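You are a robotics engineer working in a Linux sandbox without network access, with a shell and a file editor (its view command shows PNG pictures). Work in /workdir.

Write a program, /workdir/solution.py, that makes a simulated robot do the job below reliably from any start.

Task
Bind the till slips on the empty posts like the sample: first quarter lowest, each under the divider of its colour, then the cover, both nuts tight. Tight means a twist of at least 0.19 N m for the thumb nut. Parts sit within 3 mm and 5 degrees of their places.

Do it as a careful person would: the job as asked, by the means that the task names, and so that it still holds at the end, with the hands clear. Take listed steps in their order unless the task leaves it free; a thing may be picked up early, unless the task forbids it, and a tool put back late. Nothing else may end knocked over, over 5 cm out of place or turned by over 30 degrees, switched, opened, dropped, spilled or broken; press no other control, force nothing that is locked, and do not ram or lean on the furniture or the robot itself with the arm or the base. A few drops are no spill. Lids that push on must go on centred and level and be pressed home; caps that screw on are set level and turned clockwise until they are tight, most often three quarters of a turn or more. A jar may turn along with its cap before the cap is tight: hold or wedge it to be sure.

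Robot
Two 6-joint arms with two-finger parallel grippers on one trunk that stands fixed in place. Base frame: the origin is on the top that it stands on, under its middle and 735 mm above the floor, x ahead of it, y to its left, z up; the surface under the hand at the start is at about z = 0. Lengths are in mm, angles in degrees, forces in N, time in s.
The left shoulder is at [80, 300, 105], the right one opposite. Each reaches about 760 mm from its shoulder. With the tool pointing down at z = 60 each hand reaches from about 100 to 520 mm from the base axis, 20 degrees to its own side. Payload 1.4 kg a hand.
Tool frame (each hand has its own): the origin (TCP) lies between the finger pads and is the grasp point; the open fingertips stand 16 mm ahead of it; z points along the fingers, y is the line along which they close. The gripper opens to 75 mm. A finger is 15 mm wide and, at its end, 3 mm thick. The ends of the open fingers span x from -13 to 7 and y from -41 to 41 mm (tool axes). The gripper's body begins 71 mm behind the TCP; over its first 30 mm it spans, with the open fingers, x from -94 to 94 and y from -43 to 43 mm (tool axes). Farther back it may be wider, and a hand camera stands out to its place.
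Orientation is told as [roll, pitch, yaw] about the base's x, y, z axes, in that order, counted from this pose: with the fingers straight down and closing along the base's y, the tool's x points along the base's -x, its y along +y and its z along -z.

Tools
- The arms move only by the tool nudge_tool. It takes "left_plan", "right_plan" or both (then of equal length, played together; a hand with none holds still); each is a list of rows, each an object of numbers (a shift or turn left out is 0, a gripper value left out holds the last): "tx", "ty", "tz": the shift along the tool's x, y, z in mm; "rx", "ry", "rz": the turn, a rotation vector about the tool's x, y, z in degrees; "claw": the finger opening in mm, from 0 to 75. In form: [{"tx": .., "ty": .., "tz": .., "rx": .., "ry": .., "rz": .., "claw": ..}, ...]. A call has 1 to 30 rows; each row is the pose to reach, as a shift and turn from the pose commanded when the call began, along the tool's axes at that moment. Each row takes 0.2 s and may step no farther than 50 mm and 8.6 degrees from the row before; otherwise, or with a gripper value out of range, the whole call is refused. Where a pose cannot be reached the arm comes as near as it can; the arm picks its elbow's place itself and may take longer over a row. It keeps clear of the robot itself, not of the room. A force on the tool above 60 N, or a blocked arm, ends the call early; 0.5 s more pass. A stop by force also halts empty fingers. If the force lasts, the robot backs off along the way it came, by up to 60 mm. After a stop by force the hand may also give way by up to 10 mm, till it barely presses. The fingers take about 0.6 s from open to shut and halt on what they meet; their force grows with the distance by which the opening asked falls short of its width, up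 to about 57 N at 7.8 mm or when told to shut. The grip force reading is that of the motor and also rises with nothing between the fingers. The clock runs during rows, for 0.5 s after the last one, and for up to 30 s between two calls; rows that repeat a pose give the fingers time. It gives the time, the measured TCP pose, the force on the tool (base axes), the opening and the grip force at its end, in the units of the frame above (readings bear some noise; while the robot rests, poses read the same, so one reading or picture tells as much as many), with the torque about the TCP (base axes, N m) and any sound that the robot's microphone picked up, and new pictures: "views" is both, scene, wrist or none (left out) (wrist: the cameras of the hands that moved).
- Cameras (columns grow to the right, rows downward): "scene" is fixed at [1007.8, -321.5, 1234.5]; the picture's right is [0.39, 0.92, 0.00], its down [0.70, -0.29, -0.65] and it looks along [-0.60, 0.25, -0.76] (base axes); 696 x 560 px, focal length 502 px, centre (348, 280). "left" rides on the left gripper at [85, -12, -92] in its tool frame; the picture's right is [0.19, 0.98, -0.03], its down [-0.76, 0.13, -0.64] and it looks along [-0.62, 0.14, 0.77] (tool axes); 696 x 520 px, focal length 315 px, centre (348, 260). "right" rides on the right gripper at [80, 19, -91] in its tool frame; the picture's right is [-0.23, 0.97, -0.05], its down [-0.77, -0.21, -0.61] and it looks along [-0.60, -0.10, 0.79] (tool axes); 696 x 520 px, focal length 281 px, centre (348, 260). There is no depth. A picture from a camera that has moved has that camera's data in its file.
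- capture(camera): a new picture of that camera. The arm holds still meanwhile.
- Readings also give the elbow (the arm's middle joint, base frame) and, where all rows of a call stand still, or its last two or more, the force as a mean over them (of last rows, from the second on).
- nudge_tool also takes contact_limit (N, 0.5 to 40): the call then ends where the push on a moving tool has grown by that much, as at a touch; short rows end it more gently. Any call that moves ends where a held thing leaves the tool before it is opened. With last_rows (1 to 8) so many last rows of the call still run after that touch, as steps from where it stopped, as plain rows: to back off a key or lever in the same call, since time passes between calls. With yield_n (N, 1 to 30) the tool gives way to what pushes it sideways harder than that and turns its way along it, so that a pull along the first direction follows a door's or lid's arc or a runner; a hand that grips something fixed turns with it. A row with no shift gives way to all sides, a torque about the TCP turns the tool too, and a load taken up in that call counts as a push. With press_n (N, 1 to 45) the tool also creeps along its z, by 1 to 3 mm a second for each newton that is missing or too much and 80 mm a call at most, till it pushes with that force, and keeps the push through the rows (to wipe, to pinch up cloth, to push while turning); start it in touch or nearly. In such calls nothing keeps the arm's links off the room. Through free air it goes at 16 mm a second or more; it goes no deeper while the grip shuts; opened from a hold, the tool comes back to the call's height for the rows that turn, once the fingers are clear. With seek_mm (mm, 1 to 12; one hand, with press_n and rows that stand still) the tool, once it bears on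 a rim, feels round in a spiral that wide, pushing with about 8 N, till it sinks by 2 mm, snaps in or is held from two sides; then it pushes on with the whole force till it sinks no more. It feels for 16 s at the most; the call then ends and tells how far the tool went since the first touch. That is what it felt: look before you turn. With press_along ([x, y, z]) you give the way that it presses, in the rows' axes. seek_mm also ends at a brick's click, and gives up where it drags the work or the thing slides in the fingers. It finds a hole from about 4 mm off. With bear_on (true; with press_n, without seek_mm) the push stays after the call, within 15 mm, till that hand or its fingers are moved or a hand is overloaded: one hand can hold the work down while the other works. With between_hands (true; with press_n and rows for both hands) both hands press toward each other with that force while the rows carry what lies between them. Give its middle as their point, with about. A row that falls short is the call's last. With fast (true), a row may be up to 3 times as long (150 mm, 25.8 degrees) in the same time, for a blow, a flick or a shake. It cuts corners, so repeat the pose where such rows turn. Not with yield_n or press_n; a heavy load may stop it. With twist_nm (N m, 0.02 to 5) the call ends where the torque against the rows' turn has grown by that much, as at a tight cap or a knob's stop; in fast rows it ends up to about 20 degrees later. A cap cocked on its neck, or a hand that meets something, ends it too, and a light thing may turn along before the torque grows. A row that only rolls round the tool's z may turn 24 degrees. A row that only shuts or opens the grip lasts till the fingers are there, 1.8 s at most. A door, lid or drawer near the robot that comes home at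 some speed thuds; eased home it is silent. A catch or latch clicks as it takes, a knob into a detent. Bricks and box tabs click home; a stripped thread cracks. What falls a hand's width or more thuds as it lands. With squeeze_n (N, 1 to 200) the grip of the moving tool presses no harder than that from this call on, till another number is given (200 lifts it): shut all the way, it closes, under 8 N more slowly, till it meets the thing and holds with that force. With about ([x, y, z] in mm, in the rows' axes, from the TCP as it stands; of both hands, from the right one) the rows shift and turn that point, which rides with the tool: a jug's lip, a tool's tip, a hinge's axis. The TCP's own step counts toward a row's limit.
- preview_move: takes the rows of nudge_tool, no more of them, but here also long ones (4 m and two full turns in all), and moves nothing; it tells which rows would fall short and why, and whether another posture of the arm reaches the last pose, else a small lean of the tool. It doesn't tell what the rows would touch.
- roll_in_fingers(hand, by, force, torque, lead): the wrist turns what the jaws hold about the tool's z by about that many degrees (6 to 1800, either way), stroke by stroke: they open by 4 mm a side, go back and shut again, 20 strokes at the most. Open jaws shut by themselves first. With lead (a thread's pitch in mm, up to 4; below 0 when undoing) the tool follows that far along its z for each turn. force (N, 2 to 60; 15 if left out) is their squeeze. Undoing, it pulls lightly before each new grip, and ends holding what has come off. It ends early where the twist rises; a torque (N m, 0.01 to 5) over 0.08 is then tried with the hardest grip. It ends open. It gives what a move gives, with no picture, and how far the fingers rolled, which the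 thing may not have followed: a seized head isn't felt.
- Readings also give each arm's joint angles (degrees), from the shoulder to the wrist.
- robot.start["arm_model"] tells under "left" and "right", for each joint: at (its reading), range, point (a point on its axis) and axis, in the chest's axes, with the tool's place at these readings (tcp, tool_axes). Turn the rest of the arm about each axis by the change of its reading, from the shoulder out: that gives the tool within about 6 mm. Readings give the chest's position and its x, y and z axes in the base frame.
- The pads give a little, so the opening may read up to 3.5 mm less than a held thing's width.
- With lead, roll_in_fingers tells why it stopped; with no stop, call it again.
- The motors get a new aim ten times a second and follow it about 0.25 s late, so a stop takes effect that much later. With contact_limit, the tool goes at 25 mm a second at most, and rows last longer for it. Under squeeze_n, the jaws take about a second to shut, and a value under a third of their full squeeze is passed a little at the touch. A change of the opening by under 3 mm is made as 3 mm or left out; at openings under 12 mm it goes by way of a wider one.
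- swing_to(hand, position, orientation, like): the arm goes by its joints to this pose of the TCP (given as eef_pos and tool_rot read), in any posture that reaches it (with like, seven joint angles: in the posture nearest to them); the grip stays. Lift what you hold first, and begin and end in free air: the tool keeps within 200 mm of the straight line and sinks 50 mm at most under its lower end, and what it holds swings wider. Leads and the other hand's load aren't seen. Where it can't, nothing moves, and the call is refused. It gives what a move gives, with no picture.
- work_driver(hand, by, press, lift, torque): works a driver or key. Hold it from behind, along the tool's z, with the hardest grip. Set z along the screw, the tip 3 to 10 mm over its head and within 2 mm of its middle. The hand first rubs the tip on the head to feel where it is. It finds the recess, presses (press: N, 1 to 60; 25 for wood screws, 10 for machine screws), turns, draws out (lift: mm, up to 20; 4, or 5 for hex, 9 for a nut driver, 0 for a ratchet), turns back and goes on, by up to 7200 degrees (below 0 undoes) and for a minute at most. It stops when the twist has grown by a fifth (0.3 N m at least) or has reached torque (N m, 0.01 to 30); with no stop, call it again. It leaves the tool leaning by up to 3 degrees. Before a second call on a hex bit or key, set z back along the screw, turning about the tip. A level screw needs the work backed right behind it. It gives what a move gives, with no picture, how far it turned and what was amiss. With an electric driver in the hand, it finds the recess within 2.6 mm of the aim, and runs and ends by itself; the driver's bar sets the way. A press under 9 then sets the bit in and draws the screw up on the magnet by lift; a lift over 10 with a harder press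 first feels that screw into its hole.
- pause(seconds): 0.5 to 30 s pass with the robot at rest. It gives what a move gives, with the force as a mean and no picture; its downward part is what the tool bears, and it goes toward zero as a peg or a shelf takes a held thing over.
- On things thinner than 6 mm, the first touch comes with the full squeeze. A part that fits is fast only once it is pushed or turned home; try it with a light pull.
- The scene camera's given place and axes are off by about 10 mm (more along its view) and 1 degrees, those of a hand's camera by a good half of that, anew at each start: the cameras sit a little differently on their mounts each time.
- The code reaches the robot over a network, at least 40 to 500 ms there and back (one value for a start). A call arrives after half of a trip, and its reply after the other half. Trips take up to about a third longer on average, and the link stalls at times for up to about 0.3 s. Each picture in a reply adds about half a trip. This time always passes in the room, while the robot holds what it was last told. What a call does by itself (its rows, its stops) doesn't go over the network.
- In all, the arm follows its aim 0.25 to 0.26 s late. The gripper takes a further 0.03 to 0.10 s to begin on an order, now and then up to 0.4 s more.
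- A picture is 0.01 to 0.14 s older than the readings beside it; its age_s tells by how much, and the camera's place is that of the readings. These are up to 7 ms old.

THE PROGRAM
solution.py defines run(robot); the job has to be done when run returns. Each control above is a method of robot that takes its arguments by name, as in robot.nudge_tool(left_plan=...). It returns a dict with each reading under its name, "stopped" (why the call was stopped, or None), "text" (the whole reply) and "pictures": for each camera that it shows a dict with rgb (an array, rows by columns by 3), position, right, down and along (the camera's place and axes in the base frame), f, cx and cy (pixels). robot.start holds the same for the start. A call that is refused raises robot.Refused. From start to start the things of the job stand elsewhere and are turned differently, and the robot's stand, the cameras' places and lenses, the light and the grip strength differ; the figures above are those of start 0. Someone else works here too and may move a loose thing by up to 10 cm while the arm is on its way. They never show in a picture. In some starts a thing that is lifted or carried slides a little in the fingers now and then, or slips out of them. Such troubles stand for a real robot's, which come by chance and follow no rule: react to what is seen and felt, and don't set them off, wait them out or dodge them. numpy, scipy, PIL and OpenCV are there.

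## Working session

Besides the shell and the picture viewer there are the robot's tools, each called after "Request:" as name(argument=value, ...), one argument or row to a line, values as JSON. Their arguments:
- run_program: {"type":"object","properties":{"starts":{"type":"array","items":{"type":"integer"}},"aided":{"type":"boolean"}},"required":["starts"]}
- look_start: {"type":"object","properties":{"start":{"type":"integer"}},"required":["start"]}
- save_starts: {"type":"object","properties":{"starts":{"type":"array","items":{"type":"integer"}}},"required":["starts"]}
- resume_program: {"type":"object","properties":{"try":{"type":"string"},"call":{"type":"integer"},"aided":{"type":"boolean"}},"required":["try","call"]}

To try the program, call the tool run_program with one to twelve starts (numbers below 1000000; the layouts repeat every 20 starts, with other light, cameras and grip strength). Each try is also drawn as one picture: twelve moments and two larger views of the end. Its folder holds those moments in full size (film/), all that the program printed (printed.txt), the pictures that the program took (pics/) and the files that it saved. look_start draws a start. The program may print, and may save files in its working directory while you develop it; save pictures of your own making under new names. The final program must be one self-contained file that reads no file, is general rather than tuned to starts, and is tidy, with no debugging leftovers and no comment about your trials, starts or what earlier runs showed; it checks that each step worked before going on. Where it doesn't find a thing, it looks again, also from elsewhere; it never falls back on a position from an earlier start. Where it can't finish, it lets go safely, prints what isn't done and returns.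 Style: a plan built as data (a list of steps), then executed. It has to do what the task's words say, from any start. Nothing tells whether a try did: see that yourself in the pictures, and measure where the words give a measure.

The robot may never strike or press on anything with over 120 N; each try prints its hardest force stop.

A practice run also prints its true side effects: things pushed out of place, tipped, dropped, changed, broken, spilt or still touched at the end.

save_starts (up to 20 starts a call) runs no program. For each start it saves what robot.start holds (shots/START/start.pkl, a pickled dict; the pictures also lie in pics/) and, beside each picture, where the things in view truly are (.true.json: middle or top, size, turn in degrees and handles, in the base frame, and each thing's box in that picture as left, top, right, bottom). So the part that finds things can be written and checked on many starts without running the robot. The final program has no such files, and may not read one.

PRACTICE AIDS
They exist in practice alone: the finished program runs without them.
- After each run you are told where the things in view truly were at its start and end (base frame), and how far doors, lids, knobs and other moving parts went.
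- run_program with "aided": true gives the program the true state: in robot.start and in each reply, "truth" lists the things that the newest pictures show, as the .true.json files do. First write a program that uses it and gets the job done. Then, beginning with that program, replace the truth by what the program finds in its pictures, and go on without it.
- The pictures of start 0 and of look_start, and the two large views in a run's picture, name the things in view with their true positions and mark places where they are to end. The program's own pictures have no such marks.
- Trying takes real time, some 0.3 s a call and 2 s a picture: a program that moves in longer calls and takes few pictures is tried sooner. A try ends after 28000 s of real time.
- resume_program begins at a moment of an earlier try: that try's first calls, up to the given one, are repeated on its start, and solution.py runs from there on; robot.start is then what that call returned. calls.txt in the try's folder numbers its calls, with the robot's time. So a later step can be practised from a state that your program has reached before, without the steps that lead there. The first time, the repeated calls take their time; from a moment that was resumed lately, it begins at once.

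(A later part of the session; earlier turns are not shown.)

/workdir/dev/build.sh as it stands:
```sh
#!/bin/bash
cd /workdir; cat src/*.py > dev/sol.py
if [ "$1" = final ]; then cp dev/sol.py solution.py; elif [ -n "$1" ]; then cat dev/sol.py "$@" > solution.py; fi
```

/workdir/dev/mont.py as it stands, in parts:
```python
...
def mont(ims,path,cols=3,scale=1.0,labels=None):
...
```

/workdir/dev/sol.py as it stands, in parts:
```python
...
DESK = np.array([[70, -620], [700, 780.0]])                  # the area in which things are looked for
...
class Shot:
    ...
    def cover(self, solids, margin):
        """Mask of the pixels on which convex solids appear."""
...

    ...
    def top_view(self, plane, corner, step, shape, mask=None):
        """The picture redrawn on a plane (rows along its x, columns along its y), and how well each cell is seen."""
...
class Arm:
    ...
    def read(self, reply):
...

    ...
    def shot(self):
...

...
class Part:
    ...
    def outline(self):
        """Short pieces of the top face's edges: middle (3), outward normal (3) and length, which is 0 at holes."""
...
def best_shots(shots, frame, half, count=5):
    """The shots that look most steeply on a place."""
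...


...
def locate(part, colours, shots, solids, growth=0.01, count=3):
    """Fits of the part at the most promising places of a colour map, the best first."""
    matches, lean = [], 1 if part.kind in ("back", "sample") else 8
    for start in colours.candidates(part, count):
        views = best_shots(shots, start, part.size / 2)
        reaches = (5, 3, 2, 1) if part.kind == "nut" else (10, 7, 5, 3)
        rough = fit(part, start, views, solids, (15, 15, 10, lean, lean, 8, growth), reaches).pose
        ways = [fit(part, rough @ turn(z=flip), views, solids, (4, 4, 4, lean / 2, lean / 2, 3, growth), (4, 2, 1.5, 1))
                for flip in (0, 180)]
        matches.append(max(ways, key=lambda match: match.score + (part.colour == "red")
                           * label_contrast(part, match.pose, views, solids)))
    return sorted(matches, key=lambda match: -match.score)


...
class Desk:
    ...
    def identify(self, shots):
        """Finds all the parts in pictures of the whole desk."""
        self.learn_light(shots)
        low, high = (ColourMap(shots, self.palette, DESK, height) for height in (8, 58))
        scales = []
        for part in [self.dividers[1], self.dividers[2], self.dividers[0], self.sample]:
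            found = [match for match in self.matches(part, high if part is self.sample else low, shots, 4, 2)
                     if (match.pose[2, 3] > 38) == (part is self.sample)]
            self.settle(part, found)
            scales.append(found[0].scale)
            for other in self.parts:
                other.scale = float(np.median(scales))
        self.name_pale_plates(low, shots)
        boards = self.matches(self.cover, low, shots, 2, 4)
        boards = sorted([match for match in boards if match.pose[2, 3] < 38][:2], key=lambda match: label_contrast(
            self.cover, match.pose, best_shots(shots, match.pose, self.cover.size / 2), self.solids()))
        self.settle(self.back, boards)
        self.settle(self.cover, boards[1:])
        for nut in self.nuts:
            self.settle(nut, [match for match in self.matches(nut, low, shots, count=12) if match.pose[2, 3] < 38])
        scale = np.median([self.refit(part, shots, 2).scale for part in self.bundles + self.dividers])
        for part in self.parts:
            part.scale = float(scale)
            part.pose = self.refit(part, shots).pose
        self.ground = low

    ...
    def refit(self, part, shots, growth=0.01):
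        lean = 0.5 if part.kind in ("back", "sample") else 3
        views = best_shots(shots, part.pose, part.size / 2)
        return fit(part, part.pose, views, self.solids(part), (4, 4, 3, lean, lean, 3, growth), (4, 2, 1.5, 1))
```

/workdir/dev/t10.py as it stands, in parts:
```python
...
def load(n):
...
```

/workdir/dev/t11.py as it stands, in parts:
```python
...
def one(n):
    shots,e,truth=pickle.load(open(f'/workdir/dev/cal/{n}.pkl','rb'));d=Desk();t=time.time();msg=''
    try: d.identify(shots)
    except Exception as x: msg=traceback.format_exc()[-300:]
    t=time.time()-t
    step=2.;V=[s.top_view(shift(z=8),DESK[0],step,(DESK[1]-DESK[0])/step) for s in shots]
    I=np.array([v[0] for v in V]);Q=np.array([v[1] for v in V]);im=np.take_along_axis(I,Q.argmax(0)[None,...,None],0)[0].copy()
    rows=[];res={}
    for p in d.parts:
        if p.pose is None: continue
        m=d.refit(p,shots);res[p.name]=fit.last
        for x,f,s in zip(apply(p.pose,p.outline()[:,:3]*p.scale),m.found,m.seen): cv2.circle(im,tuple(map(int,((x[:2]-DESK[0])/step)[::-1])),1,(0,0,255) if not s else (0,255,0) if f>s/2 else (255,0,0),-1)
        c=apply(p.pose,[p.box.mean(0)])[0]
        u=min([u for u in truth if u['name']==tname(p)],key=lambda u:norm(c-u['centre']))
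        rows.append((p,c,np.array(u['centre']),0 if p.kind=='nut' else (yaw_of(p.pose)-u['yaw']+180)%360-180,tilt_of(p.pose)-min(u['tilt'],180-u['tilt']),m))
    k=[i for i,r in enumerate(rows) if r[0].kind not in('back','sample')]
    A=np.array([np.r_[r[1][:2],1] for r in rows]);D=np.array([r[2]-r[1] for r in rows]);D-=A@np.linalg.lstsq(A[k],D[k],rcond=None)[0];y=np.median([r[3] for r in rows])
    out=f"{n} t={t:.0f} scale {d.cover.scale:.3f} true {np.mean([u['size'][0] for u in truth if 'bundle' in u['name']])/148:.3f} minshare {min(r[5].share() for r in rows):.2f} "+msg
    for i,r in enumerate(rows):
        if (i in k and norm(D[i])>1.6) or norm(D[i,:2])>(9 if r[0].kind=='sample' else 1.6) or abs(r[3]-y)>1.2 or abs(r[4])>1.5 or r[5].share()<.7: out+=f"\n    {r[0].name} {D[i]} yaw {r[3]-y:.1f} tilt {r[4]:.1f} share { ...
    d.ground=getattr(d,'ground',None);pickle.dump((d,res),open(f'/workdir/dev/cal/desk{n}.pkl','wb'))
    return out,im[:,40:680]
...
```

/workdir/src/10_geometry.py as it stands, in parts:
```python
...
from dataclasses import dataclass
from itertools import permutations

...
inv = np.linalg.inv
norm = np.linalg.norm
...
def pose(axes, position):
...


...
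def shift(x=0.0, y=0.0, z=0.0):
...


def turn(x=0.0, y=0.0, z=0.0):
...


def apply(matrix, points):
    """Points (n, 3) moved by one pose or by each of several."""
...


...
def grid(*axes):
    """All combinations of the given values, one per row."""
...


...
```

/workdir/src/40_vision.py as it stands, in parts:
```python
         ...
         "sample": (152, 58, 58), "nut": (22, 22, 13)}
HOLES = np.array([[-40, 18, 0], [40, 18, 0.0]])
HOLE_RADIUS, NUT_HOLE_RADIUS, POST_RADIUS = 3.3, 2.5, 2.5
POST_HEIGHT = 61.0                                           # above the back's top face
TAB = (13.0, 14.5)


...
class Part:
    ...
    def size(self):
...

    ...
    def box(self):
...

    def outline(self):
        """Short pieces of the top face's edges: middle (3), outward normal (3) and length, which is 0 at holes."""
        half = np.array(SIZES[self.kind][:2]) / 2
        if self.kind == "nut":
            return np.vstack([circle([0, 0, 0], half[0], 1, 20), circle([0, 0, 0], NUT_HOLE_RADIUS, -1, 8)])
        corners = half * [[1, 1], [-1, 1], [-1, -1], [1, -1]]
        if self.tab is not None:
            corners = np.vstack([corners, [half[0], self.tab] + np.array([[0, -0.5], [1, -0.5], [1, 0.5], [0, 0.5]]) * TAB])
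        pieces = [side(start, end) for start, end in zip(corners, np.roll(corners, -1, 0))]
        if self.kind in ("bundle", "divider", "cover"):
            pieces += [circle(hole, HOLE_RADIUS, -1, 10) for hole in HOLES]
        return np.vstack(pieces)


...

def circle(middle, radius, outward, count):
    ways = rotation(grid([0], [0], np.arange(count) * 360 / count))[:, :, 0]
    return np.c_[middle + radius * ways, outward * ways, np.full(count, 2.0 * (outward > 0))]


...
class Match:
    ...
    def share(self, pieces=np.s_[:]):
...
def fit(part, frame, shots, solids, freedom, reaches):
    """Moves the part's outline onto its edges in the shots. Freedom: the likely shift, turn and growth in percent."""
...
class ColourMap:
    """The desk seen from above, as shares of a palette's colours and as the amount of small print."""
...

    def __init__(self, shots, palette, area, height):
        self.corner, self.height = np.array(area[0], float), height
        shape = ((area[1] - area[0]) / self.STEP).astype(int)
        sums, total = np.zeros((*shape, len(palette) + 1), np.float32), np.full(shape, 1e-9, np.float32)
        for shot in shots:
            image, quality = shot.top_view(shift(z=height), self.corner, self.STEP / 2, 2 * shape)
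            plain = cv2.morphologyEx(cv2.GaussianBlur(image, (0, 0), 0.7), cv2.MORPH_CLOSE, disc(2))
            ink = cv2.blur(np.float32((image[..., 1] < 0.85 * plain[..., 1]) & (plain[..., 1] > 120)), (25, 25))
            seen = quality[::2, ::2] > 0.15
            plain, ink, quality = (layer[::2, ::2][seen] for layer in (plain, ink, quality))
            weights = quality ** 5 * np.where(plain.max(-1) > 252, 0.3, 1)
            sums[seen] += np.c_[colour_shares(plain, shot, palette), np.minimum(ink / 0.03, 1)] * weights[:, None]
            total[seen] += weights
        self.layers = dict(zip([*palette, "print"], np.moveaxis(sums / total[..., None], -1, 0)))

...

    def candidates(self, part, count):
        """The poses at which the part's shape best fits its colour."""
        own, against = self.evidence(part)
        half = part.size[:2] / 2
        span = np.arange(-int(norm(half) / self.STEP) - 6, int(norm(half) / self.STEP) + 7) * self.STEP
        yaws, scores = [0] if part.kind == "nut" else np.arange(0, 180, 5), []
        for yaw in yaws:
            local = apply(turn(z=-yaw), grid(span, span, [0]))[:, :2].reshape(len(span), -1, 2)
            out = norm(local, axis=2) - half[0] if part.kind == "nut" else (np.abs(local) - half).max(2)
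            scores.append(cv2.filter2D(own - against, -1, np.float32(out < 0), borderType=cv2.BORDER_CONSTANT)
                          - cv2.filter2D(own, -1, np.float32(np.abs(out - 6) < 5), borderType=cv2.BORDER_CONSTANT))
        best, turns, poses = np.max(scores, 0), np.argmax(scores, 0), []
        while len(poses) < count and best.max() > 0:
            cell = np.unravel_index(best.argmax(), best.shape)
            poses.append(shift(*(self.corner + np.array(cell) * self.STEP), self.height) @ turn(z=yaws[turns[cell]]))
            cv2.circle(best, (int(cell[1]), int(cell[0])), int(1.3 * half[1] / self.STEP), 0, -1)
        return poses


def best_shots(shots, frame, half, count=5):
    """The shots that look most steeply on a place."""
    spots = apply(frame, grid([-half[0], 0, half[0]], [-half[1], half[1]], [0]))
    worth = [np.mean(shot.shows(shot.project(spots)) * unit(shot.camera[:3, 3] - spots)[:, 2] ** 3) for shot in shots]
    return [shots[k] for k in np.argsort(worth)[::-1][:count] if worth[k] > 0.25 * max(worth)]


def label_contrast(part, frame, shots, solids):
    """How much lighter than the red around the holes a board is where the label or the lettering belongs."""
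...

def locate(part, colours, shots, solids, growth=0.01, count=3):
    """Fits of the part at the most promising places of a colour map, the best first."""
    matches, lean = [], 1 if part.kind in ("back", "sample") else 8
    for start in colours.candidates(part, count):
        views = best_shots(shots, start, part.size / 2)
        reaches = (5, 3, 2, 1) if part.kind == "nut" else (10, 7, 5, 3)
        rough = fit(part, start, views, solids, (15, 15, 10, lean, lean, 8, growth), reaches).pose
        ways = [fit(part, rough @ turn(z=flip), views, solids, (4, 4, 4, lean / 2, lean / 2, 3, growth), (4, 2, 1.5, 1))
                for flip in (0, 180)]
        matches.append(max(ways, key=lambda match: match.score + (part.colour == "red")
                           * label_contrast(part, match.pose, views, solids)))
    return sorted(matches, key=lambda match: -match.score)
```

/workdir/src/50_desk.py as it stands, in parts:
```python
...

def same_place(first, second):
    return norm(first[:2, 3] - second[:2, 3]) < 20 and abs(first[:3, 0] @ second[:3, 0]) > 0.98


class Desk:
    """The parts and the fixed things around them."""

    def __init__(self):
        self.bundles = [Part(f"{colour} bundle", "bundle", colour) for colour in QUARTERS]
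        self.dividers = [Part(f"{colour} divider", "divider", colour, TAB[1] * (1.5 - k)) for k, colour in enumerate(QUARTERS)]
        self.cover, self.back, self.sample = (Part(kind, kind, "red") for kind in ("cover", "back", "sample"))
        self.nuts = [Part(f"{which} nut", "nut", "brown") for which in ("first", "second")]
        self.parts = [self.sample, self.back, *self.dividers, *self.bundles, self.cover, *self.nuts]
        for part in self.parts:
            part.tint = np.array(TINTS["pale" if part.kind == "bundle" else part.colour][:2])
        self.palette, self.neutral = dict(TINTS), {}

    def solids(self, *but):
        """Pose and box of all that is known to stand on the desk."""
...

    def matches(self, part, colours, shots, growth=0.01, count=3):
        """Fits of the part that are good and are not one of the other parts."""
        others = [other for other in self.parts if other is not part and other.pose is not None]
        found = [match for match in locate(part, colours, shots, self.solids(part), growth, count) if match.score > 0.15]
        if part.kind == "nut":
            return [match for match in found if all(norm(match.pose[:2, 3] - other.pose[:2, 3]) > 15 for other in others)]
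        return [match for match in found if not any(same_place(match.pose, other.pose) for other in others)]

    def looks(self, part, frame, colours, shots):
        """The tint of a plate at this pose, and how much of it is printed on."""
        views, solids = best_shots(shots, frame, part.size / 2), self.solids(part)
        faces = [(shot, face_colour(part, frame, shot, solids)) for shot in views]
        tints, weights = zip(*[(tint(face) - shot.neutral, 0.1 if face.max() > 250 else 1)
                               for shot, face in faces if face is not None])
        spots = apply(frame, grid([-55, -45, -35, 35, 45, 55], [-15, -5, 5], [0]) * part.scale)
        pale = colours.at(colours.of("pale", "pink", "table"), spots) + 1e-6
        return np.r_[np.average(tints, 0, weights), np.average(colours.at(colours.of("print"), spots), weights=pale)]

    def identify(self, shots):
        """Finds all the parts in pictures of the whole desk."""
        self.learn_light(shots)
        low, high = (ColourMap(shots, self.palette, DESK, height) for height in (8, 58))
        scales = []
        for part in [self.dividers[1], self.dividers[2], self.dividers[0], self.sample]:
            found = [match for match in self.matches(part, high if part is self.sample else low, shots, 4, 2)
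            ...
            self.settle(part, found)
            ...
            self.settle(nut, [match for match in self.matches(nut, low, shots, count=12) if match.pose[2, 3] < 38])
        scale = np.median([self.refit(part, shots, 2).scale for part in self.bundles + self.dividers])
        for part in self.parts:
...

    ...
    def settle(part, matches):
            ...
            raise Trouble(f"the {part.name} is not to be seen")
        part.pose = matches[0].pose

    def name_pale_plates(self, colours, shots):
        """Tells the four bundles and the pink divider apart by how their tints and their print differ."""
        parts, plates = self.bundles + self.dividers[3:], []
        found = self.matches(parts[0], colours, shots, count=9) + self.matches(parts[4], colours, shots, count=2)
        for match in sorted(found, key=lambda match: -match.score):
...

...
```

View /workdir/v/a.png

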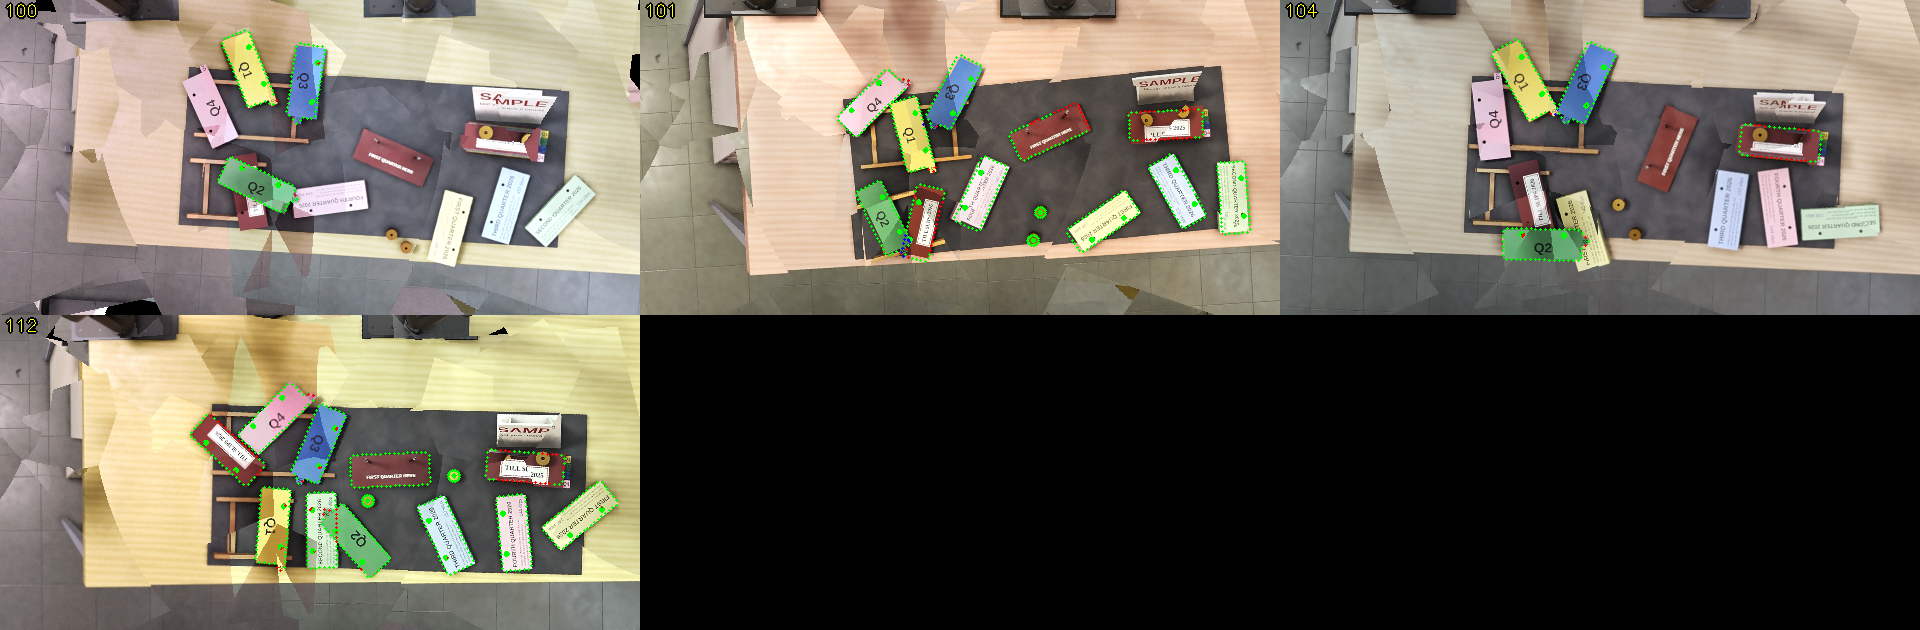

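```bash
cd /workdir && sed -i 's/low, shots, 4, 2)/low, shots, 4)/' src/50_desk.py && sed -i 's/lean = 0.5 if part.kind/lean = 0.05 if part.kind/' src/50_desk.py && sed -i 's/matches, lean = \[\], 1 if/matches, lean = [], 0.05 if/' src/40_vision.py && dev/build.sh && python3 dev/t11.py | grep -v '^ *File\|~~\|^$\|raise\|self\.' ; cat > /tmp/e.py <<'E'
import sys,pickle;sys.path.insert(0,'/workdir/dev')
from sol import *
from mont import mont
acc={}
for n in range(100,120):
    shots,e,truth=pickle.load(open(f'/workdir/dev/cal/{n}.pkl','rb'));d,_=pickle.load(open(f'/workdir/dev/cal/desk{n}.pkl','rb'))
    for p in d.parts:
        if p.pose is None: continue
        for s in best_shots(shots,p.pose,p.size/2,3):
            k=.3 if p.kind!='nut' else .1
            im,q=s.top_view(p.pose,np.array([-300,-120])*k*p.scale,k*p.scale,(600,240));q=q**4
            a=acc.setdefault(p.name,[0,0,p]);a[0]=a[0]+im*q[...,None];a[1]=a[1]+q+1e-9
ims=[]
for k,(a,w,p) in acc.items():
    im=(a/w[...,None]).astype(np.uint8)
    for x in p.outline(): im[int(round(x[0]/(.3 if p.kind!='nut' else .1)+300)),int(round(x[1]/(.3 if p.kind!='nut' else .1)+120))]=(0,255,255)
    ims.append(np.rot90(im))
mont(ims,'/workdir/v/a.png',3,1)
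E
python3 /tmp/e.py
```

```text
100 t=11 scale 0.995 true 0.993 minshare 0.49 
    sample [-16.4  84.1   8.5] yaw -0.2 tilt 0.0 share 0.50
    back [-7.  14.5 32. ] yaw 0.2 tilt 1.3 share 0.82
    yellow divider [-1.8  0.2 -0.1] yaw 0.0 tilt -1.4 share 0.96
    green divider [  1.2 -74.5   0.8] yaw 0.3 tilt 1.3 share 0.87
    blue divider [-4.1 20.3 -0.1] yaw 0.0 tilt -0.3 share 0.92
    pink divider [  1.8 -45.2  -0. ] yaw -0.2 tilt 1.5 share 0.86
    yellow bundle [  15.  -160.9    0.6] yaw 152.8 tilt 1.7 share 0.88
    green bundle [-15.2 147.5  -0.2] yaw -153.5 tilt 3.5 share 0.49
    blue bundle [ 17.  304.2  -0. ] yaw 115.1 tilt 0.2 share 0.82
    pink bundle [ -4.9 -22.3  -0.9] yaw -180.1 tilt 0.6 share 0.55
    cover [  1.5 -85.    0.5] yaw 0.7 tilt 1.8 share 0.84
    first nut [ -6.1 -43.5  -0.1] yaw -0.8 tilt 2.5 share 0.87
    second nut [ -4.4 -40.6  -0.3] yaw -0.8 tilt 1.6 share 0.84
101 t=11 scale 0.964 true 0.959 minshare 0.53 
    sample [-0.7  0.2  7.4] yaw -0.5 tilt 0.0 share 0.56
    back [ 1.2 -0.1 26.1] yaw -0.5 tilt 8.4 share 0.53
    pink divider [-0.5  0.2  0. ] yaw 0.1 tilt -1.6 share 0.96
    cover [0.1 0.1 0.5] yaw -0.1 tilt 1.8 share 0.74
    second nut [-0.5  0.8  0.3] yaw 0.0 tilt 2.1 share 0.83
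102 t=11 scale 1.033 true 1.034 minshare 0.51 
    sample [-1.2 -0.9  7.3] yaw 0.3 tilt 0.0 share 0.53
    back [ 0.3 -0.2 33.6] yaw 0.0 tilt 6.9 share 0.51
    cover [-0.3 -0.2 -0. ] yaw -0.4 tilt 1.8 share 0.83
    first nut [-0.4  0.  -0.2] yaw -1.4 tilt 2.2 share 0.89
    second nut [0.1 0.2 0.5] yaw -1.4 tilt 2.5 share 0.86
103 t=11 scale 0.942 true 0.939 minshare 0.55 
    sample [-0.3 -0.3  6.8] yaw 0.3 tilt 0.0 share 0.55
    first nut [-0.2 -0.3  0. ] yaw -0.3 tilt 4.0 share 0.85
    second nut [0.5 1.  0.3] yaw -0.3 tilt 9.1 share 0.79
104 t=8 scale 1.060 true 1.061 minshare 0.58 ev/sol.py", line 751, in identify
sol.Trouble: not all the bundles and dividers are to be seen
    sample [-1.1  0.8  7.3] yaw 0.4 tilt 0.0 share 0.58
105 t=11 scale 1.038 true 1.034 minshare 0.58 
    sample [-6.4 -0.   7.9] yaw 0.4 tilt 0.0 share 0.58
    back [-3.4  0.8 34.8] yaw 0.2 tilt 4.8 share 0.66
    blue divider [-2.1  0.2  0.3] yaw 0.5 tilt 0.5 share 0.97
    pink divider [ 1.6  0.5 -0.2] yaw 0.0 tilt -0.5 share 0.85
    yellow bundle [-4.4  0.1  0.2] yaw 0.1 tilt 1.3 share 0.82
    green bundle [-8.3 -1.3  0.5] yaw -0.2 tilt 0.4 share 0.95
    blue bundle [18.5  2.  -0.8] yaw -179.6 tilt 1.0 share 0.63
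    pink bundle [-0.7 -0.3 -0.2] yaw 0.3 tilt 1.7 share 0.88
    cover [ 0.6 -0.4 -0.2] yaw -0.2 tilt -2.2 share 0.84
    first nut [-1.6 -0.5 -0.2] yaw -1.6 tilt 2.7 share 0.99
    second nut [-3.   0.2 -0.2] yaw -1.6 tilt 1.7 share 0.97
106 t=11 scale 1.072 true 1.068 minshare 0.44 
    sample [ -2.4 162.8   9.3] yaw -0.2 tilt 0.0 share 0.44
    back [ 0.  69.9 28.4] yaw 0.1 tilt 5.8 share 0.59
    yellow divider [ -1.5 -39.2  -0.2] yaw 0.2 tilt 0.9 share 0.79
    green divider [-0.7  4.   0.4] yaw -0.7 tilt 1.1 share 0.88
    blue divider [-1.7 35.5  0.4] yaw -0.4 tilt -0.4 share 0.86
    pink divider [-1.8 -3.5 -0.1] yaw 0.0 tilt 0.8 share 0.82
    yellow bundle [ -12.6 -363.3    0.4] yaw -117.5 tilt 2.7 share 0.53
    green bundle [ -4.8 176.8   0.6] yaw 179.5 tilt 0.6 share 0.52
    blue bundle [ 24.  130.4  -1. ] yaw 179.8 tilt 1.5 share 0.54
    pink bundle [-0.7 89.1 -0.6] yaw -0.8 tilt 1.3 share 0.88
    cover [ -0.8 -58.    0.5] yaw -0.7 tilt 2.3 share 0.69
    first nut [-0.1  0.7 -0.3] yaw 0.5 tilt 1.8 share 1.00
    second nut [ 0.8 27.5 -0.1] yaw 0.5 tilt 2.8 share 0.90
107 t=9 scale 0.974 true 0.973 minshare 0.47 s, count=12) if match.pose[2, 3] < 38])
sol.Trouble: the second nut is not to be seen
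    sample [ 19.2 -30.3   6.9] yaw 0.1 tilt 0.0 share 0.51
    back [ -6.9 -55.2  30. ] yaw 0.7 tilt 1.6 share 0.67
    yellow divider [-40.2 -79.6   1.5] yaw 0.7 tilt 0.8 share 0.79
    green divider [-19.7 -71.    0.8] yaw -0.0 tilt 0.9 share 0.87
    blue divider [-27.8 -66.3   0.1] yaw 0.7 tilt -0.7 share 0.89
    pink divider [-46.9 -85.2   0.1] yaw -0.1 tilt 1.7 share 0.81
    yellow bundle [-26.  226.3  -0. ] yaw -79.3 tilt 0.4 share 0.88
    green bundle [ 27.1 -30.3  -0.6] yaw -0.1 tilt 2.2 share 0.86
    blue bundle [-16.6 -66.5  -0.2] yaw 0.0 tilt 1.2 share 0.71
    pink bundle [158.5 289.8  -2. ] yaw 75.0 tilt 1.9 share 0.47
    cover [-30.2 -79.3  -0. ] yaw -0.1 tilt 1.0 share 0.67
    first nut [ 21.6 -37.8   0.3] yaw -0.1 tilt 1.9 share 0.78
108 t=9 scale 0.952 true 0.953 minshare 0.53 s, count=12) if match.pose[2, 3] < 38])
sol.Trouble: the second nut is not to be seen
    sample [-0.7 -0.1  7.4] yaw 0.3 tilt 0.0 share 0.53
    back [ 0.1  2.  27. ] yaw 0.6 tilt 5.7 share 0.56
    first nut [-0.7 -0.4  0.4] yaw 0.6 tilt 2.1 share 0.81
109 t=11 scale 1.052 true 1.054 minshare 0.54 
    sample [-0.8  0.3  7.6] yaw -0.2 tilt 0.0 share 0.55
    back [ 1.7 -0.2 28.9] yaw -0.3 tilt 6.2 share 0.54
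    yellow divider [-0.   0.2 -0.1] yaw 0.0 tilt 1.5 share 0.89
    blue bundle [ 0.5  0.1 -0.1] yaw 0.0 tilt 1.7 share 0.93
    pink bundle [ 0.1  0.1 -0.1] yaw 0.4 tilt 1.5 share 0.98
    cover [-0.  -0.6  0.2] yaw 0.0 tilt 1.8 share 0.89
    first nut [-0.6  0.1 -0.3] yaw -1.2 tilt 1.8 share 0.99
    second nut [-0.1  0.2 -0. ] yaw -1.2 tilt 1.6 share 0.90
110 t=11 scale 1.078 true 1.068 minshare 0.49 
    sample [-15.5 192.1   7.3] yaw -0.0 tilt 0.0 share 0.49
    back [ -1.9 104.   32.9] yaw 0.2 tilt 1.1 share 0.71
    yellow divider [-6.4 76.8 -0.2] yaw 0.0 tilt 0.8 share 0.89
    green divider [   6.6 -106.2    0.5] yaw 0.2 tilt -1.3 share 0.89
    blue divider [ -0.3 -14.3  -0.1] yaw -0.2 tilt -1.4 share 0.94
    pink divider [  0.1 -15.8  -0.1] yaw 0.0 tilt 0.8 share 0.83
    yellow bundle [ -6.6 262.3  -0.2] yaw -0.8 tilt 1.5 share 0.95
    green bundle [  28.  -336.5   -0. ] yaw -34.8 tilt 1.0 share 0.50
    blue bundle [-15.1 179.7   0.3] yaw 0.3 tilt 1.5 share 0.90
    pink bundle [-11.5 127.2   0.1] yaw -0.1 tilt 1.7 share 0.93
    cover [  4.8 -98.8   0.2] yaw -0.0 tilt 1.8 share 0.74
    first nut [-2.2 -2.3 -0.2] yaw 0.8 tilt 0.5 share 0.90
    second nut [  2.6 -72.   -0.2] yaw 0.8 tilt 3.3 share 0.84
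111 t=10 scale 0.953 true 0.946 minshare 0.47 
    sample [ 16.7 126.5   7.4] yaw -0.6 tilt 0.0 share 0.51
    back [-1.9  2.2 27.8] yaw 0.1 tilt 7.6 share 0.53
    yellow divider [ -3.7 -11.9  -0.2] yaw -0.5 tilt 1.0 share 0.90
    green divider [ -19.9 -142.4   -0.3] yaw -0.3 tilt 0.6 share 0.91
    blue divider [ 2.1 31.   0.1] yaw -0.6 tilt 0.2 share 0.91
    pink divider [-11.6 -71.9   0.3] yaw 0.1 tilt 0.6 share 0.96
    yellow bundle [ -16.8 -109.8    0.7] yaw 22.1 tilt 1.2 share 0.91
    green bundle [ 34.1 438.8   0. ] yaw 155.4 tilt 0.9 share 0.92
    blue bundle [ 21.8 -92.   -0.1] yaw 179.4 tilt 0.9 share 0.47
    pink bundle [ 8.  52.1 -0.2] yaw 0.0 tilt 1.0 share 0.89
    cover [ -20.4 -139.9    0.5] yaw 0.5 tilt 2.1 share 0.64
    first nut [ 5.5 41.7 -0.3] yaw -0.2 tilt 1.6 share 1.00
    second nut [ 0.8  4.3 -0.4] yaw -0.2 tilt 1.4 share 0.99
112 t=10 scale 1.015 true 1.014 minshare 0.56 
    sample [ 0.4 -0.7  7. ] yaw 0.2 tilt 0.0 share 0.56
    cover [-0.5 -0.2 -0. ] yaw 0.0 tilt -0.6 share 0.69
    first nut [0.1 0.2 0.2] yaw -0.5 tilt 2.3 share 0.99
113 t=10 scale 0.936 true 0.932 minshare 0.46 
    sample [-0.4 23.1  6.9] yaw -0.1 tilt 0.0 share 0.47
    back [ 0.2 11.8 28.9] yaw 0.7 tilt 0.8 share 0.84
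    green divider [0.3 4.  0.2] yaw 0.0 tilt 1.1 share 0.97
    blue divider [0.4 6.8 0.5] yaw 0.3 tilt 1.1 share 0.99
    yellow bundle [  -8.4 -184.6   -0.3] yaw -43.0 tilt 0.2 share 0.94
    green bundle [ 1.6 31.   0.6] yaw 0.7 tilt 0.3 share 0.88
    blue bundle [ 1.5 29.6 -0.2] yaw 0.6 tilt 1.4 share 0.95
    pink bundle [ 1.6 56.8 -1.2] yaw -180.1 tilt 0.3 share 0.46
    cover [0.5 9.7 0.4] yaw 0.6 tilt 1.6 share 0.77
    first nut [ 0.9 21.1 -0.1] yaw -1.0 tilt 0.5 share 0.89
    second nut [ 1.5 23.5  0.6] yaw -1.0 tilt 1.4 share 0.84
114 t=10 scale 1.040 true 1.041 minshare 0.48 
    sample [ 47.  116.9   7.2] yaw -0.3 tilt 0.0 share 0.51
    back [16.8 40.4 32.6] yaw 0.3 tilt 8.6 share 0.48
    yellow divider [13.6 44.3 -0.3] yaw -0.2 tilt 0.7 share 0.92
    green divider [-14.3 -39.3   0.5] yaw 0.0 tilt -0.2 share 0.97
    blue divider [-1.8  3.6 -0.1] yaw -0.4 tilt 0.5 share 0.97
    pink divider [-2.4 -0.3  0.1] yaw -0.5 tilt -1.0 share 0.96
    yellow bundle [ -50.3 -194.6    1. ] yaw -0.1 tilt 4.3 share 0.53
    green bundle [  8.8 109.8  -0.6] yaw 179.9 tilt 0.2 share 0.48
    blue bundle [37.7 83.9 -0.2] yaw -0.7 tilt 0.3 share 0.95
    pink bundle [18.  33.4 -0.3] yaw 0.0 tilt 0.3 share 0.90
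    cover [ -9.4 -27.4   0. ] yaw 0.1 tilt 1.1 share 0.74
    first nut [ 1.  -6.4 -0.2] yaw 1.1 tilt 0.5 share 0.94
    second nut [-0.9 -6.9  0.1] yaw 1.1 tilt 1.8 share 0.91
115 t=10 scale 0.986 true 0.980 minshare 0.51 
    sample [11.2 22.6  8.1] yaw 0.4 tilt 0.0 share 0.51
    back [ 4.9  7.8 31.6] yaw 0.2 tilt 1.1 share 0.82
    yellow divider [-4.1 -6.8 -0.5] yaw 0.3 tilt -1.9 share 0.96
    green divider [-1.3 -2.7  0.6] yaw -0.3 tilt 1.1 share 0.96
    blue divider [-2.4 -5.2  0.3] yaw -0.1 tilt 0.0 share 0.97
    pink divider [ -8.6 -15.3   0.4] yaw 0.4 tilt 0.9 share 0.96
    yellow bundle [-38.6 -70.2   0.4] yaw 171.0 tilt 0.9 share 0.53
    green bundle [20.2 37.2  0.5] yaw 0.0 tilt 1.0 share 0.95
    blue bundle [12.7 22.7 -0.4] yaw -0.1 tilt 1.0 share 0.96
    pink bundle [ 5.2  9.3 -0.7] yaw 0.2 tilt 0.6 share 0.98
    first nut [ 7.2 13.5 -0.4] yaw -2.0 tilt 1.4 share 1.00
    second nut [ 9.1 16.2 -0.4] yaw -2.0 tilt 3.6 share 1.00
116 t=10 scale 1.069 true 1.061 minshare 0.49 
    sample [-6.4 90.8  9.2] yaw -0.6 tilt 0.0 share 0.58
    back [-0.7  6.  35.7] yaw 0.1 tilt 4.3 share 0.54
    yellow divider [-2.1  5.5 -0.8] yaw 0.0 tilt 1.0 share 0.78
    green divider [   9.4 -148.9    0.8] yaw -0.6 tilt 0.4 share 0.82
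    blue divider [ -0.5 -19.2  -0.1] yaw 0.1 tilt 0.2 share 0.83
    pink divider [-3.9  8.4  0.8] yaw 0.0 tilt -0.1 share 0.83
    yellow bundle [  3.9 -89.7   0.7] yaw -70.5 tilt 2.7 share 0.88
    green bundle [-58.5 439.4  -1.4] yaw -108.4 tilt -0.5 share 0.86
    blue bundle [ 43.9 -69.   -1.1] yaw 179.5 tilt 1.1 share 0.49
    pink bundle [ 1.  -8.3  0.4] yaw -0.1 tilt 1.3 share 0.83
    cover [   7.  -113.4    0.8] yaw -0.2 tilt 2.2 share 0.68
    first nut [-3.4 47.7 -0.4] yaw 2.0 tilt 6.6 share 0.89
    second nut [  3.3 -52.2   0.2] yaw 2.0 tilt 5.0 share 0.81
117 t=10 scale 0.985 true 0.980 minshare 0.49 
    sample [-0.4 -0.1  7.2] yaw -0.4 tilt 0.0 share 0.49
    blue bundle [-0.2 -0.2 -0.6] yaw -0.2 tilt 1.2 share 0.69
    cover [ 0.  -0.   0.6] yaw -0.6 tilt 1.4 share 0.67
    first nut [-0.  -0.2 -0.4] yaw 0.5 tilt 3.6 share 0.99
    second nut [ 0.5  0.2 -0.1] yaw 0.5 tilt 3.1 share 0.91
118 t=10 scale 1.069 true 1.068 minshare 0.46 
    sample [ 9.4 -4.4  8. ] yaw -0.5 tilt 0.0 share 0.47
    back [ 5.2 -5.2 33.8] yaw 0.3 tilt 9.4 share 0.60
    yellow divider [-2.  -5.6  0.2] yaw -0.0 tilt -0.9 share 0.82
    green divider [  2.3 -20.1   0.1] yaw -0.5 tilt 1.1 share 0.95
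    blue divider [ 1.5 -2.5  0.2] yaw 0.4 tilt -0.0 share 0.96
    pink divider [-3.1 -6.9 -0.4] yaw 0.0 tilt 1.6 share 0.80
    yellow bundle [   2.1 -117.6    0.2] yaw -174.9 tilt 1.5 share 0.96
    green bundle [ 11.8 220.   -0.3] yaw -36.7 tilt 1.4 share 0.96
    blue bundle [-26.2   2.5  -0. ] yaw -179.6 tilt 1.5 share 0.46
    pink bundle [  3.9 -17.1  -0.2] yaw 0.4 tilt 1.4 share 0.94
    cover [  0.1 -18.3   0.4] yaw 0.1 tilt 1.8 share 0.66
    first nut [  5.  -14.4  -0.2] yaw 0.3 tilt 2.4 share 1.00
    second nut [  4.5 -20.1  -0.1] yaw 0.3 tilt 1.1 share 1.00
119 t=7 scale 0.952 true 0.953 minshare 0.54 ev/sol.py", line 751, in identify
sol.Trouble: not all the bundles and dividers are to be seen
    sample [-1.8  0.   1.9] yaw 0.2 tilt 0.0 share 0.54
```

View /workdir/v/a.png

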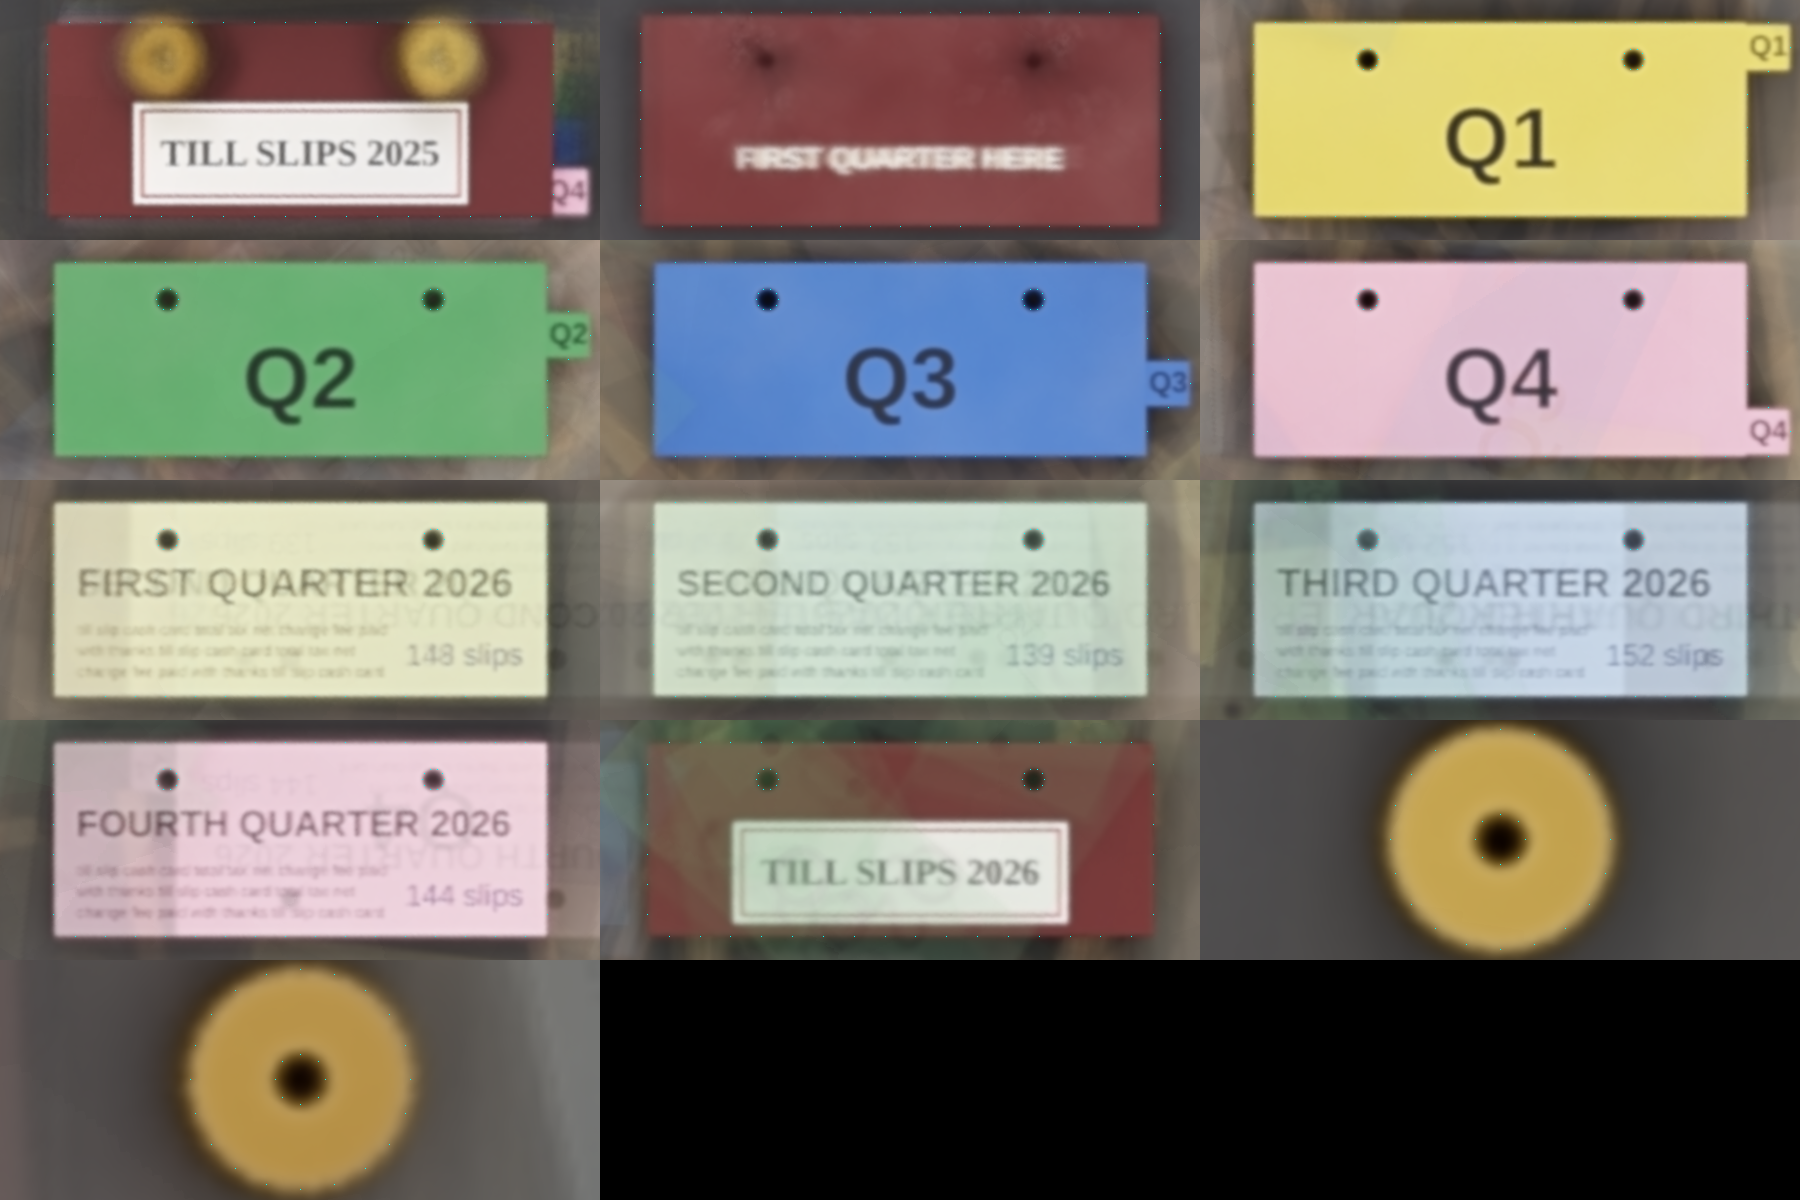

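```bash
cd /workdir && python3 - <<'E'
s=open('src/40_vision.py').read()
s=s.replace('TAB = (13.0, 14.5)\n','TAB, TAB_PITCH = np.array([13.0, 13.5]), 14.5\nLABEL, LABEL_MIDDLE = np.array([100.0, 30.0]), (0, -10)\n')
a=s.index('        corners = half * [[1, 1]');b=s.index('def circle')
s=s[:a]+'''        pieces = rectangle((0, 0), half, 1)
        if self.tab is not None:
            pieces = [piece for piece in pieces if piece[3] < 1 or abs(piece[1] - self.tab) > TAB[1] / 2]
            pieces += [piece for piece in rectangle((half[0] + TAB[0] / 2, self.tab), TAB / 2, 1) if piece[4]]
        if self.kind in ("cover", "sample"):
            pieces += rectangle(LABEL_MIDDLE, LABEL / 2, -1)
        if self.kind in ("bundle", "divider", "cover"):
            pieces += [circle(hole, HOLE_RADIUS, -1, 10) for hole in HOLES]
        return np.vstack(pieces)


def rectangle(middle, half, outward):
    pieces = []
    for normal in np.array([[1, 0], [0, 1], [-1, 0], [0, -1]]):
        length = 2 * abs(half @ normal[::-1]) - 4
        count = int(length / 9)
        for along in ((np.arange(count) + 0.5) / count - 0.5) * length:
            pieces.append([*(middle + half * normal + along * normal[::-1]), 0, *(outward * normal), 0, length / count])
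    return pieces


'''+s[b:]
s=s.replace("def __init__(self, shots, palette, area, height):","def __init__(self, shots, palette, area, height, solids):")
s=s.replace('''            image, quality = shot.top_view(shift(z=height), self.corner, self.STEP / 2, 2 * shape)
''','''            mask = shot.clear & ~shot.cover([apply(frame, grid(*box.T)) for frame, box in solids], 1)
            image, quality = shot.top_view(shift(z=height), self.corner, self.STEP / 2, 2 * shape, mask)
''')
s=s.replace('''    def candidates(self, part, count):
        """The poses at which the part's shape best fits its colour."""''','''    def candidates(self, part):
        """The poses at which the part's shape fits its colour, the best first."""''')
a=s.index('        best, turns, poses = np.max');b=s.index('def best_shots')
s=s[:a]+'''        best, turns = np.max(scores, 0), np.argmax(scores, 0)
        while best.max() > 0:
            cell = np.unravel_index(best.argmax(), best.shape)
            frame = shift(*(self.corner + np.array(cell) * self.STEP), self.height) @ turn(z=yaws[turns[cell]])
            corners = (apply(frame, grid(*part.box.T))[:, :2] - self.corner)[:, ::-1] / self.STEP
            cv2.fillConvexPoly(best, cv2.convexHull(np.round(corners).astype(np.int32)), 0)
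            yield frame


'''+s[b:]
a=s.index('def locate')
s=s[:a]+'''def locate(part, start, shots, solids, growth=0.01):
    """Fits the part to the shots from a rough pose that may be the wrong way round."""
    views, lean = best_shots(shots, start, part.size / 2), LEANS[part.kind]
    reaches = (5, 3, 2, 1) if part.kind == "nut" else (10, 7, 5, 3)
    rough = fit(part, start, views, solids, (15, 15, 10, lean, lean, 8, growth), reaches).pose
    ways = [fit(part, rough @ turn(z=flip), views, solids, (4, 4, 4, lean / 2, lean / 2, 3, growth), reaches[1:] + (1.5, 1))
            for flip in (0, 180)]
    if part.kind == "back":
        return max(ways, key=lambda match: label_contrast(part, match.pose, views, solids))
    return max(ways, key=lambda match: match.score)


'''
s=s.replace('HOLES = np.array','LEANS = {"bundle": 4, "divider": 8, "cover": 8, "back": 0.01, "sample": 0.01, "nut": 1}      # how far they may tilt\nHOLES = np.array',1)
open('src/40_vision.py','w').write(s)

s=open('src/50_desk.py').read()
a=s.index('def same_place');b=s.index('class Desk')
s=s[:a]+'''def same_place(first, second):
    between = inv(first) @ second
    return abs(between[0, 3]) < 60 and abs(between[1, 3]) < 20 and abs(between[0, 0]) > 0.95


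'''+s[b:]
a=s.index('    def matches');b=s.index('    def looks')
s=s[:a]+'''    def taken(self, part, frame):
        """Whether another part that looks like this one is known to lie there."""
        others = [other for other in self.parts if other is not part and other.pose is not None]
        if part.kind == "nut":
            spots = [(other, apply(inv(other.pose), frame[None, :3, 3])[0, :2]) for other in others]
            return any((np.clip(spot, *other.box[:, :2]) == spot).all() for other, spot in spots
                       if other.kind == "nut" or other.name == "yellow divider")
        return any(same_place(other.pose, frame) for other in others
                   if other.kind != "nut" and (norm(other.tint - part.tint) < 0.45 or part.kind == "bundle" and other is self.cover))

    def matches(self, part, colours, shots, count, growth=0.01):
        """Good fits of the part at the most promising free places of a colour map, the best first."""
        starts = islice((start for start in colours.candidates(part) if not self.taken(part, start)), count)
        found = [locate(part, start, shots, self.solids(part), growth) for start in starts]
        return sorted([match for match in found if match.score > 0.15 and not self.taken(part, match.pose)],
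                      key=lambda match: -match.score)

'''+s[b:]
a=s.index('        low, high = (');b=s.index('        scale = np.median([self.refit')
s=s[:a]+'''        high = ColourMap(shots, self.palette, DESK, self.sample.size[2], [])
        self.settle(self.sample, [match for match in self.matches(self.sample, high, shots, 4, 4) if match.pose[2, 3] > 38])
        low, scales = ColourMap(shots, self.palette, DESK, 8, self.solids()), []
        for part in self.dividers[2::-1]:
            scales.append(self.settle(part, self.matches(part, low, shots, 2, 4)).scale)
            for other in self.parts:
                other.scale = float(np.median(scales))
        self.settle(self.back, [match for match in self.matches(self.back, low, shots, 3)
                                if label_contrast(self.back, match.pose, shots, self.solids()) < 0.5])
        self.settle(self.cover, self.matches(self.cover, low, shots, 3))
        self.name_pale_plates(low, shots)
        for nut in self.nuts:
            self.settle(nut, [match for match in self.matches(nut, low, shots, 15) if match.pose[2, 3] < 38])
'''+s[b:]
s=s.replace('''        part.pose = matches[0].pose
''','''        part.pose = matches[0].pose
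        return matches[0]
''')
s=s.replace("shots, count=9)","shots, 8)").replace("shots, count=2)","shots, 2)")
s=s.replace('''        lean = 0.05 if part.kind in ("back", "sample") else 3
        views = best_shots(shots, part.pose, part.size / 2)''','''        views, lean = best_shots(shots, part.pose, part.size / 2), LEANS[part.kind] / 2''')
s=s.replace("TAB[1] * (1.5 - k)","TAB_PITCH * (1.5 - k)")
open('src/50_desk.py','w').write(s)
s=open('dev/t11.py').read()
s=s.replace("msg=traceback.format_exc()[-300:]","msg=repr(x) if isinstance(x,Trouble) else traceback.format_exc()[-300:]")
s=s.replace("D-=A@np.linalg.lstsq(A[k],D[k],rcond=None)[0]","k2=[i for i in k if norm(D[i]-np.median(D[k],0))<9];D-=A@np.linalg.lstsq(A[k2],D[k2],rcond=None)[0]")
s=s.replace("abs(r[3]-y)>1.2 or abs(r[4])>1.5 or r[5].share()<.7","(abs(r[3]-y)>1.2 and r[0].kind!='nut') or abs(r[4])>2.5 or r[5].share()<(.5 if r[0].kind=='sample' else .65)")
open('dev/t11.py','w').write(s)
E
sed -i 's/^from itertools import permutations/from itertools import islice, permutations/' src/10_geometry.py
dev/build.sh;  python3 dev/t11.py
```

```text
multiprocessing.pool.RemoteTraceback: 
"""
Traceback (most recent call last):
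  File "/workdir/dev/t11.py", line 24, in one
    A=np.array([np.r_[r[1][:2],1] for r in rows]);D=np.array([r[2]-r[1] for r in rows]);k2=[i for i in k if norm(D[i]-np.median(D[k],0))<9];D-=A@np.linalg.lstsq(A[k2],D[k2],rcond=None)[0];y=np.median([r[3] for r in rows])
                                                                                                                                                 ~~~~~~~~~~~~~~~^^^^^^^^^^^^^^^^^^^^^^^^
numpy.linalg.LinAlgError: 1-dimensional array given. Array must be two-dimensional
"""

The above exception was the direct cause of the following exception:

Traceback (most recent call last):
  File "/workdir/dev/t11.py", line 32, in <module>
    ns=list(map(int,sys.argv[1:])) or list(range(100,120));R=Pool(2).map(one,ns)
                                                             ~~~~~~~~~~~^^^^^^^^
numpy.linalg.LinAlgError: 1-dimensional array given. Array must be two-dimensional
```

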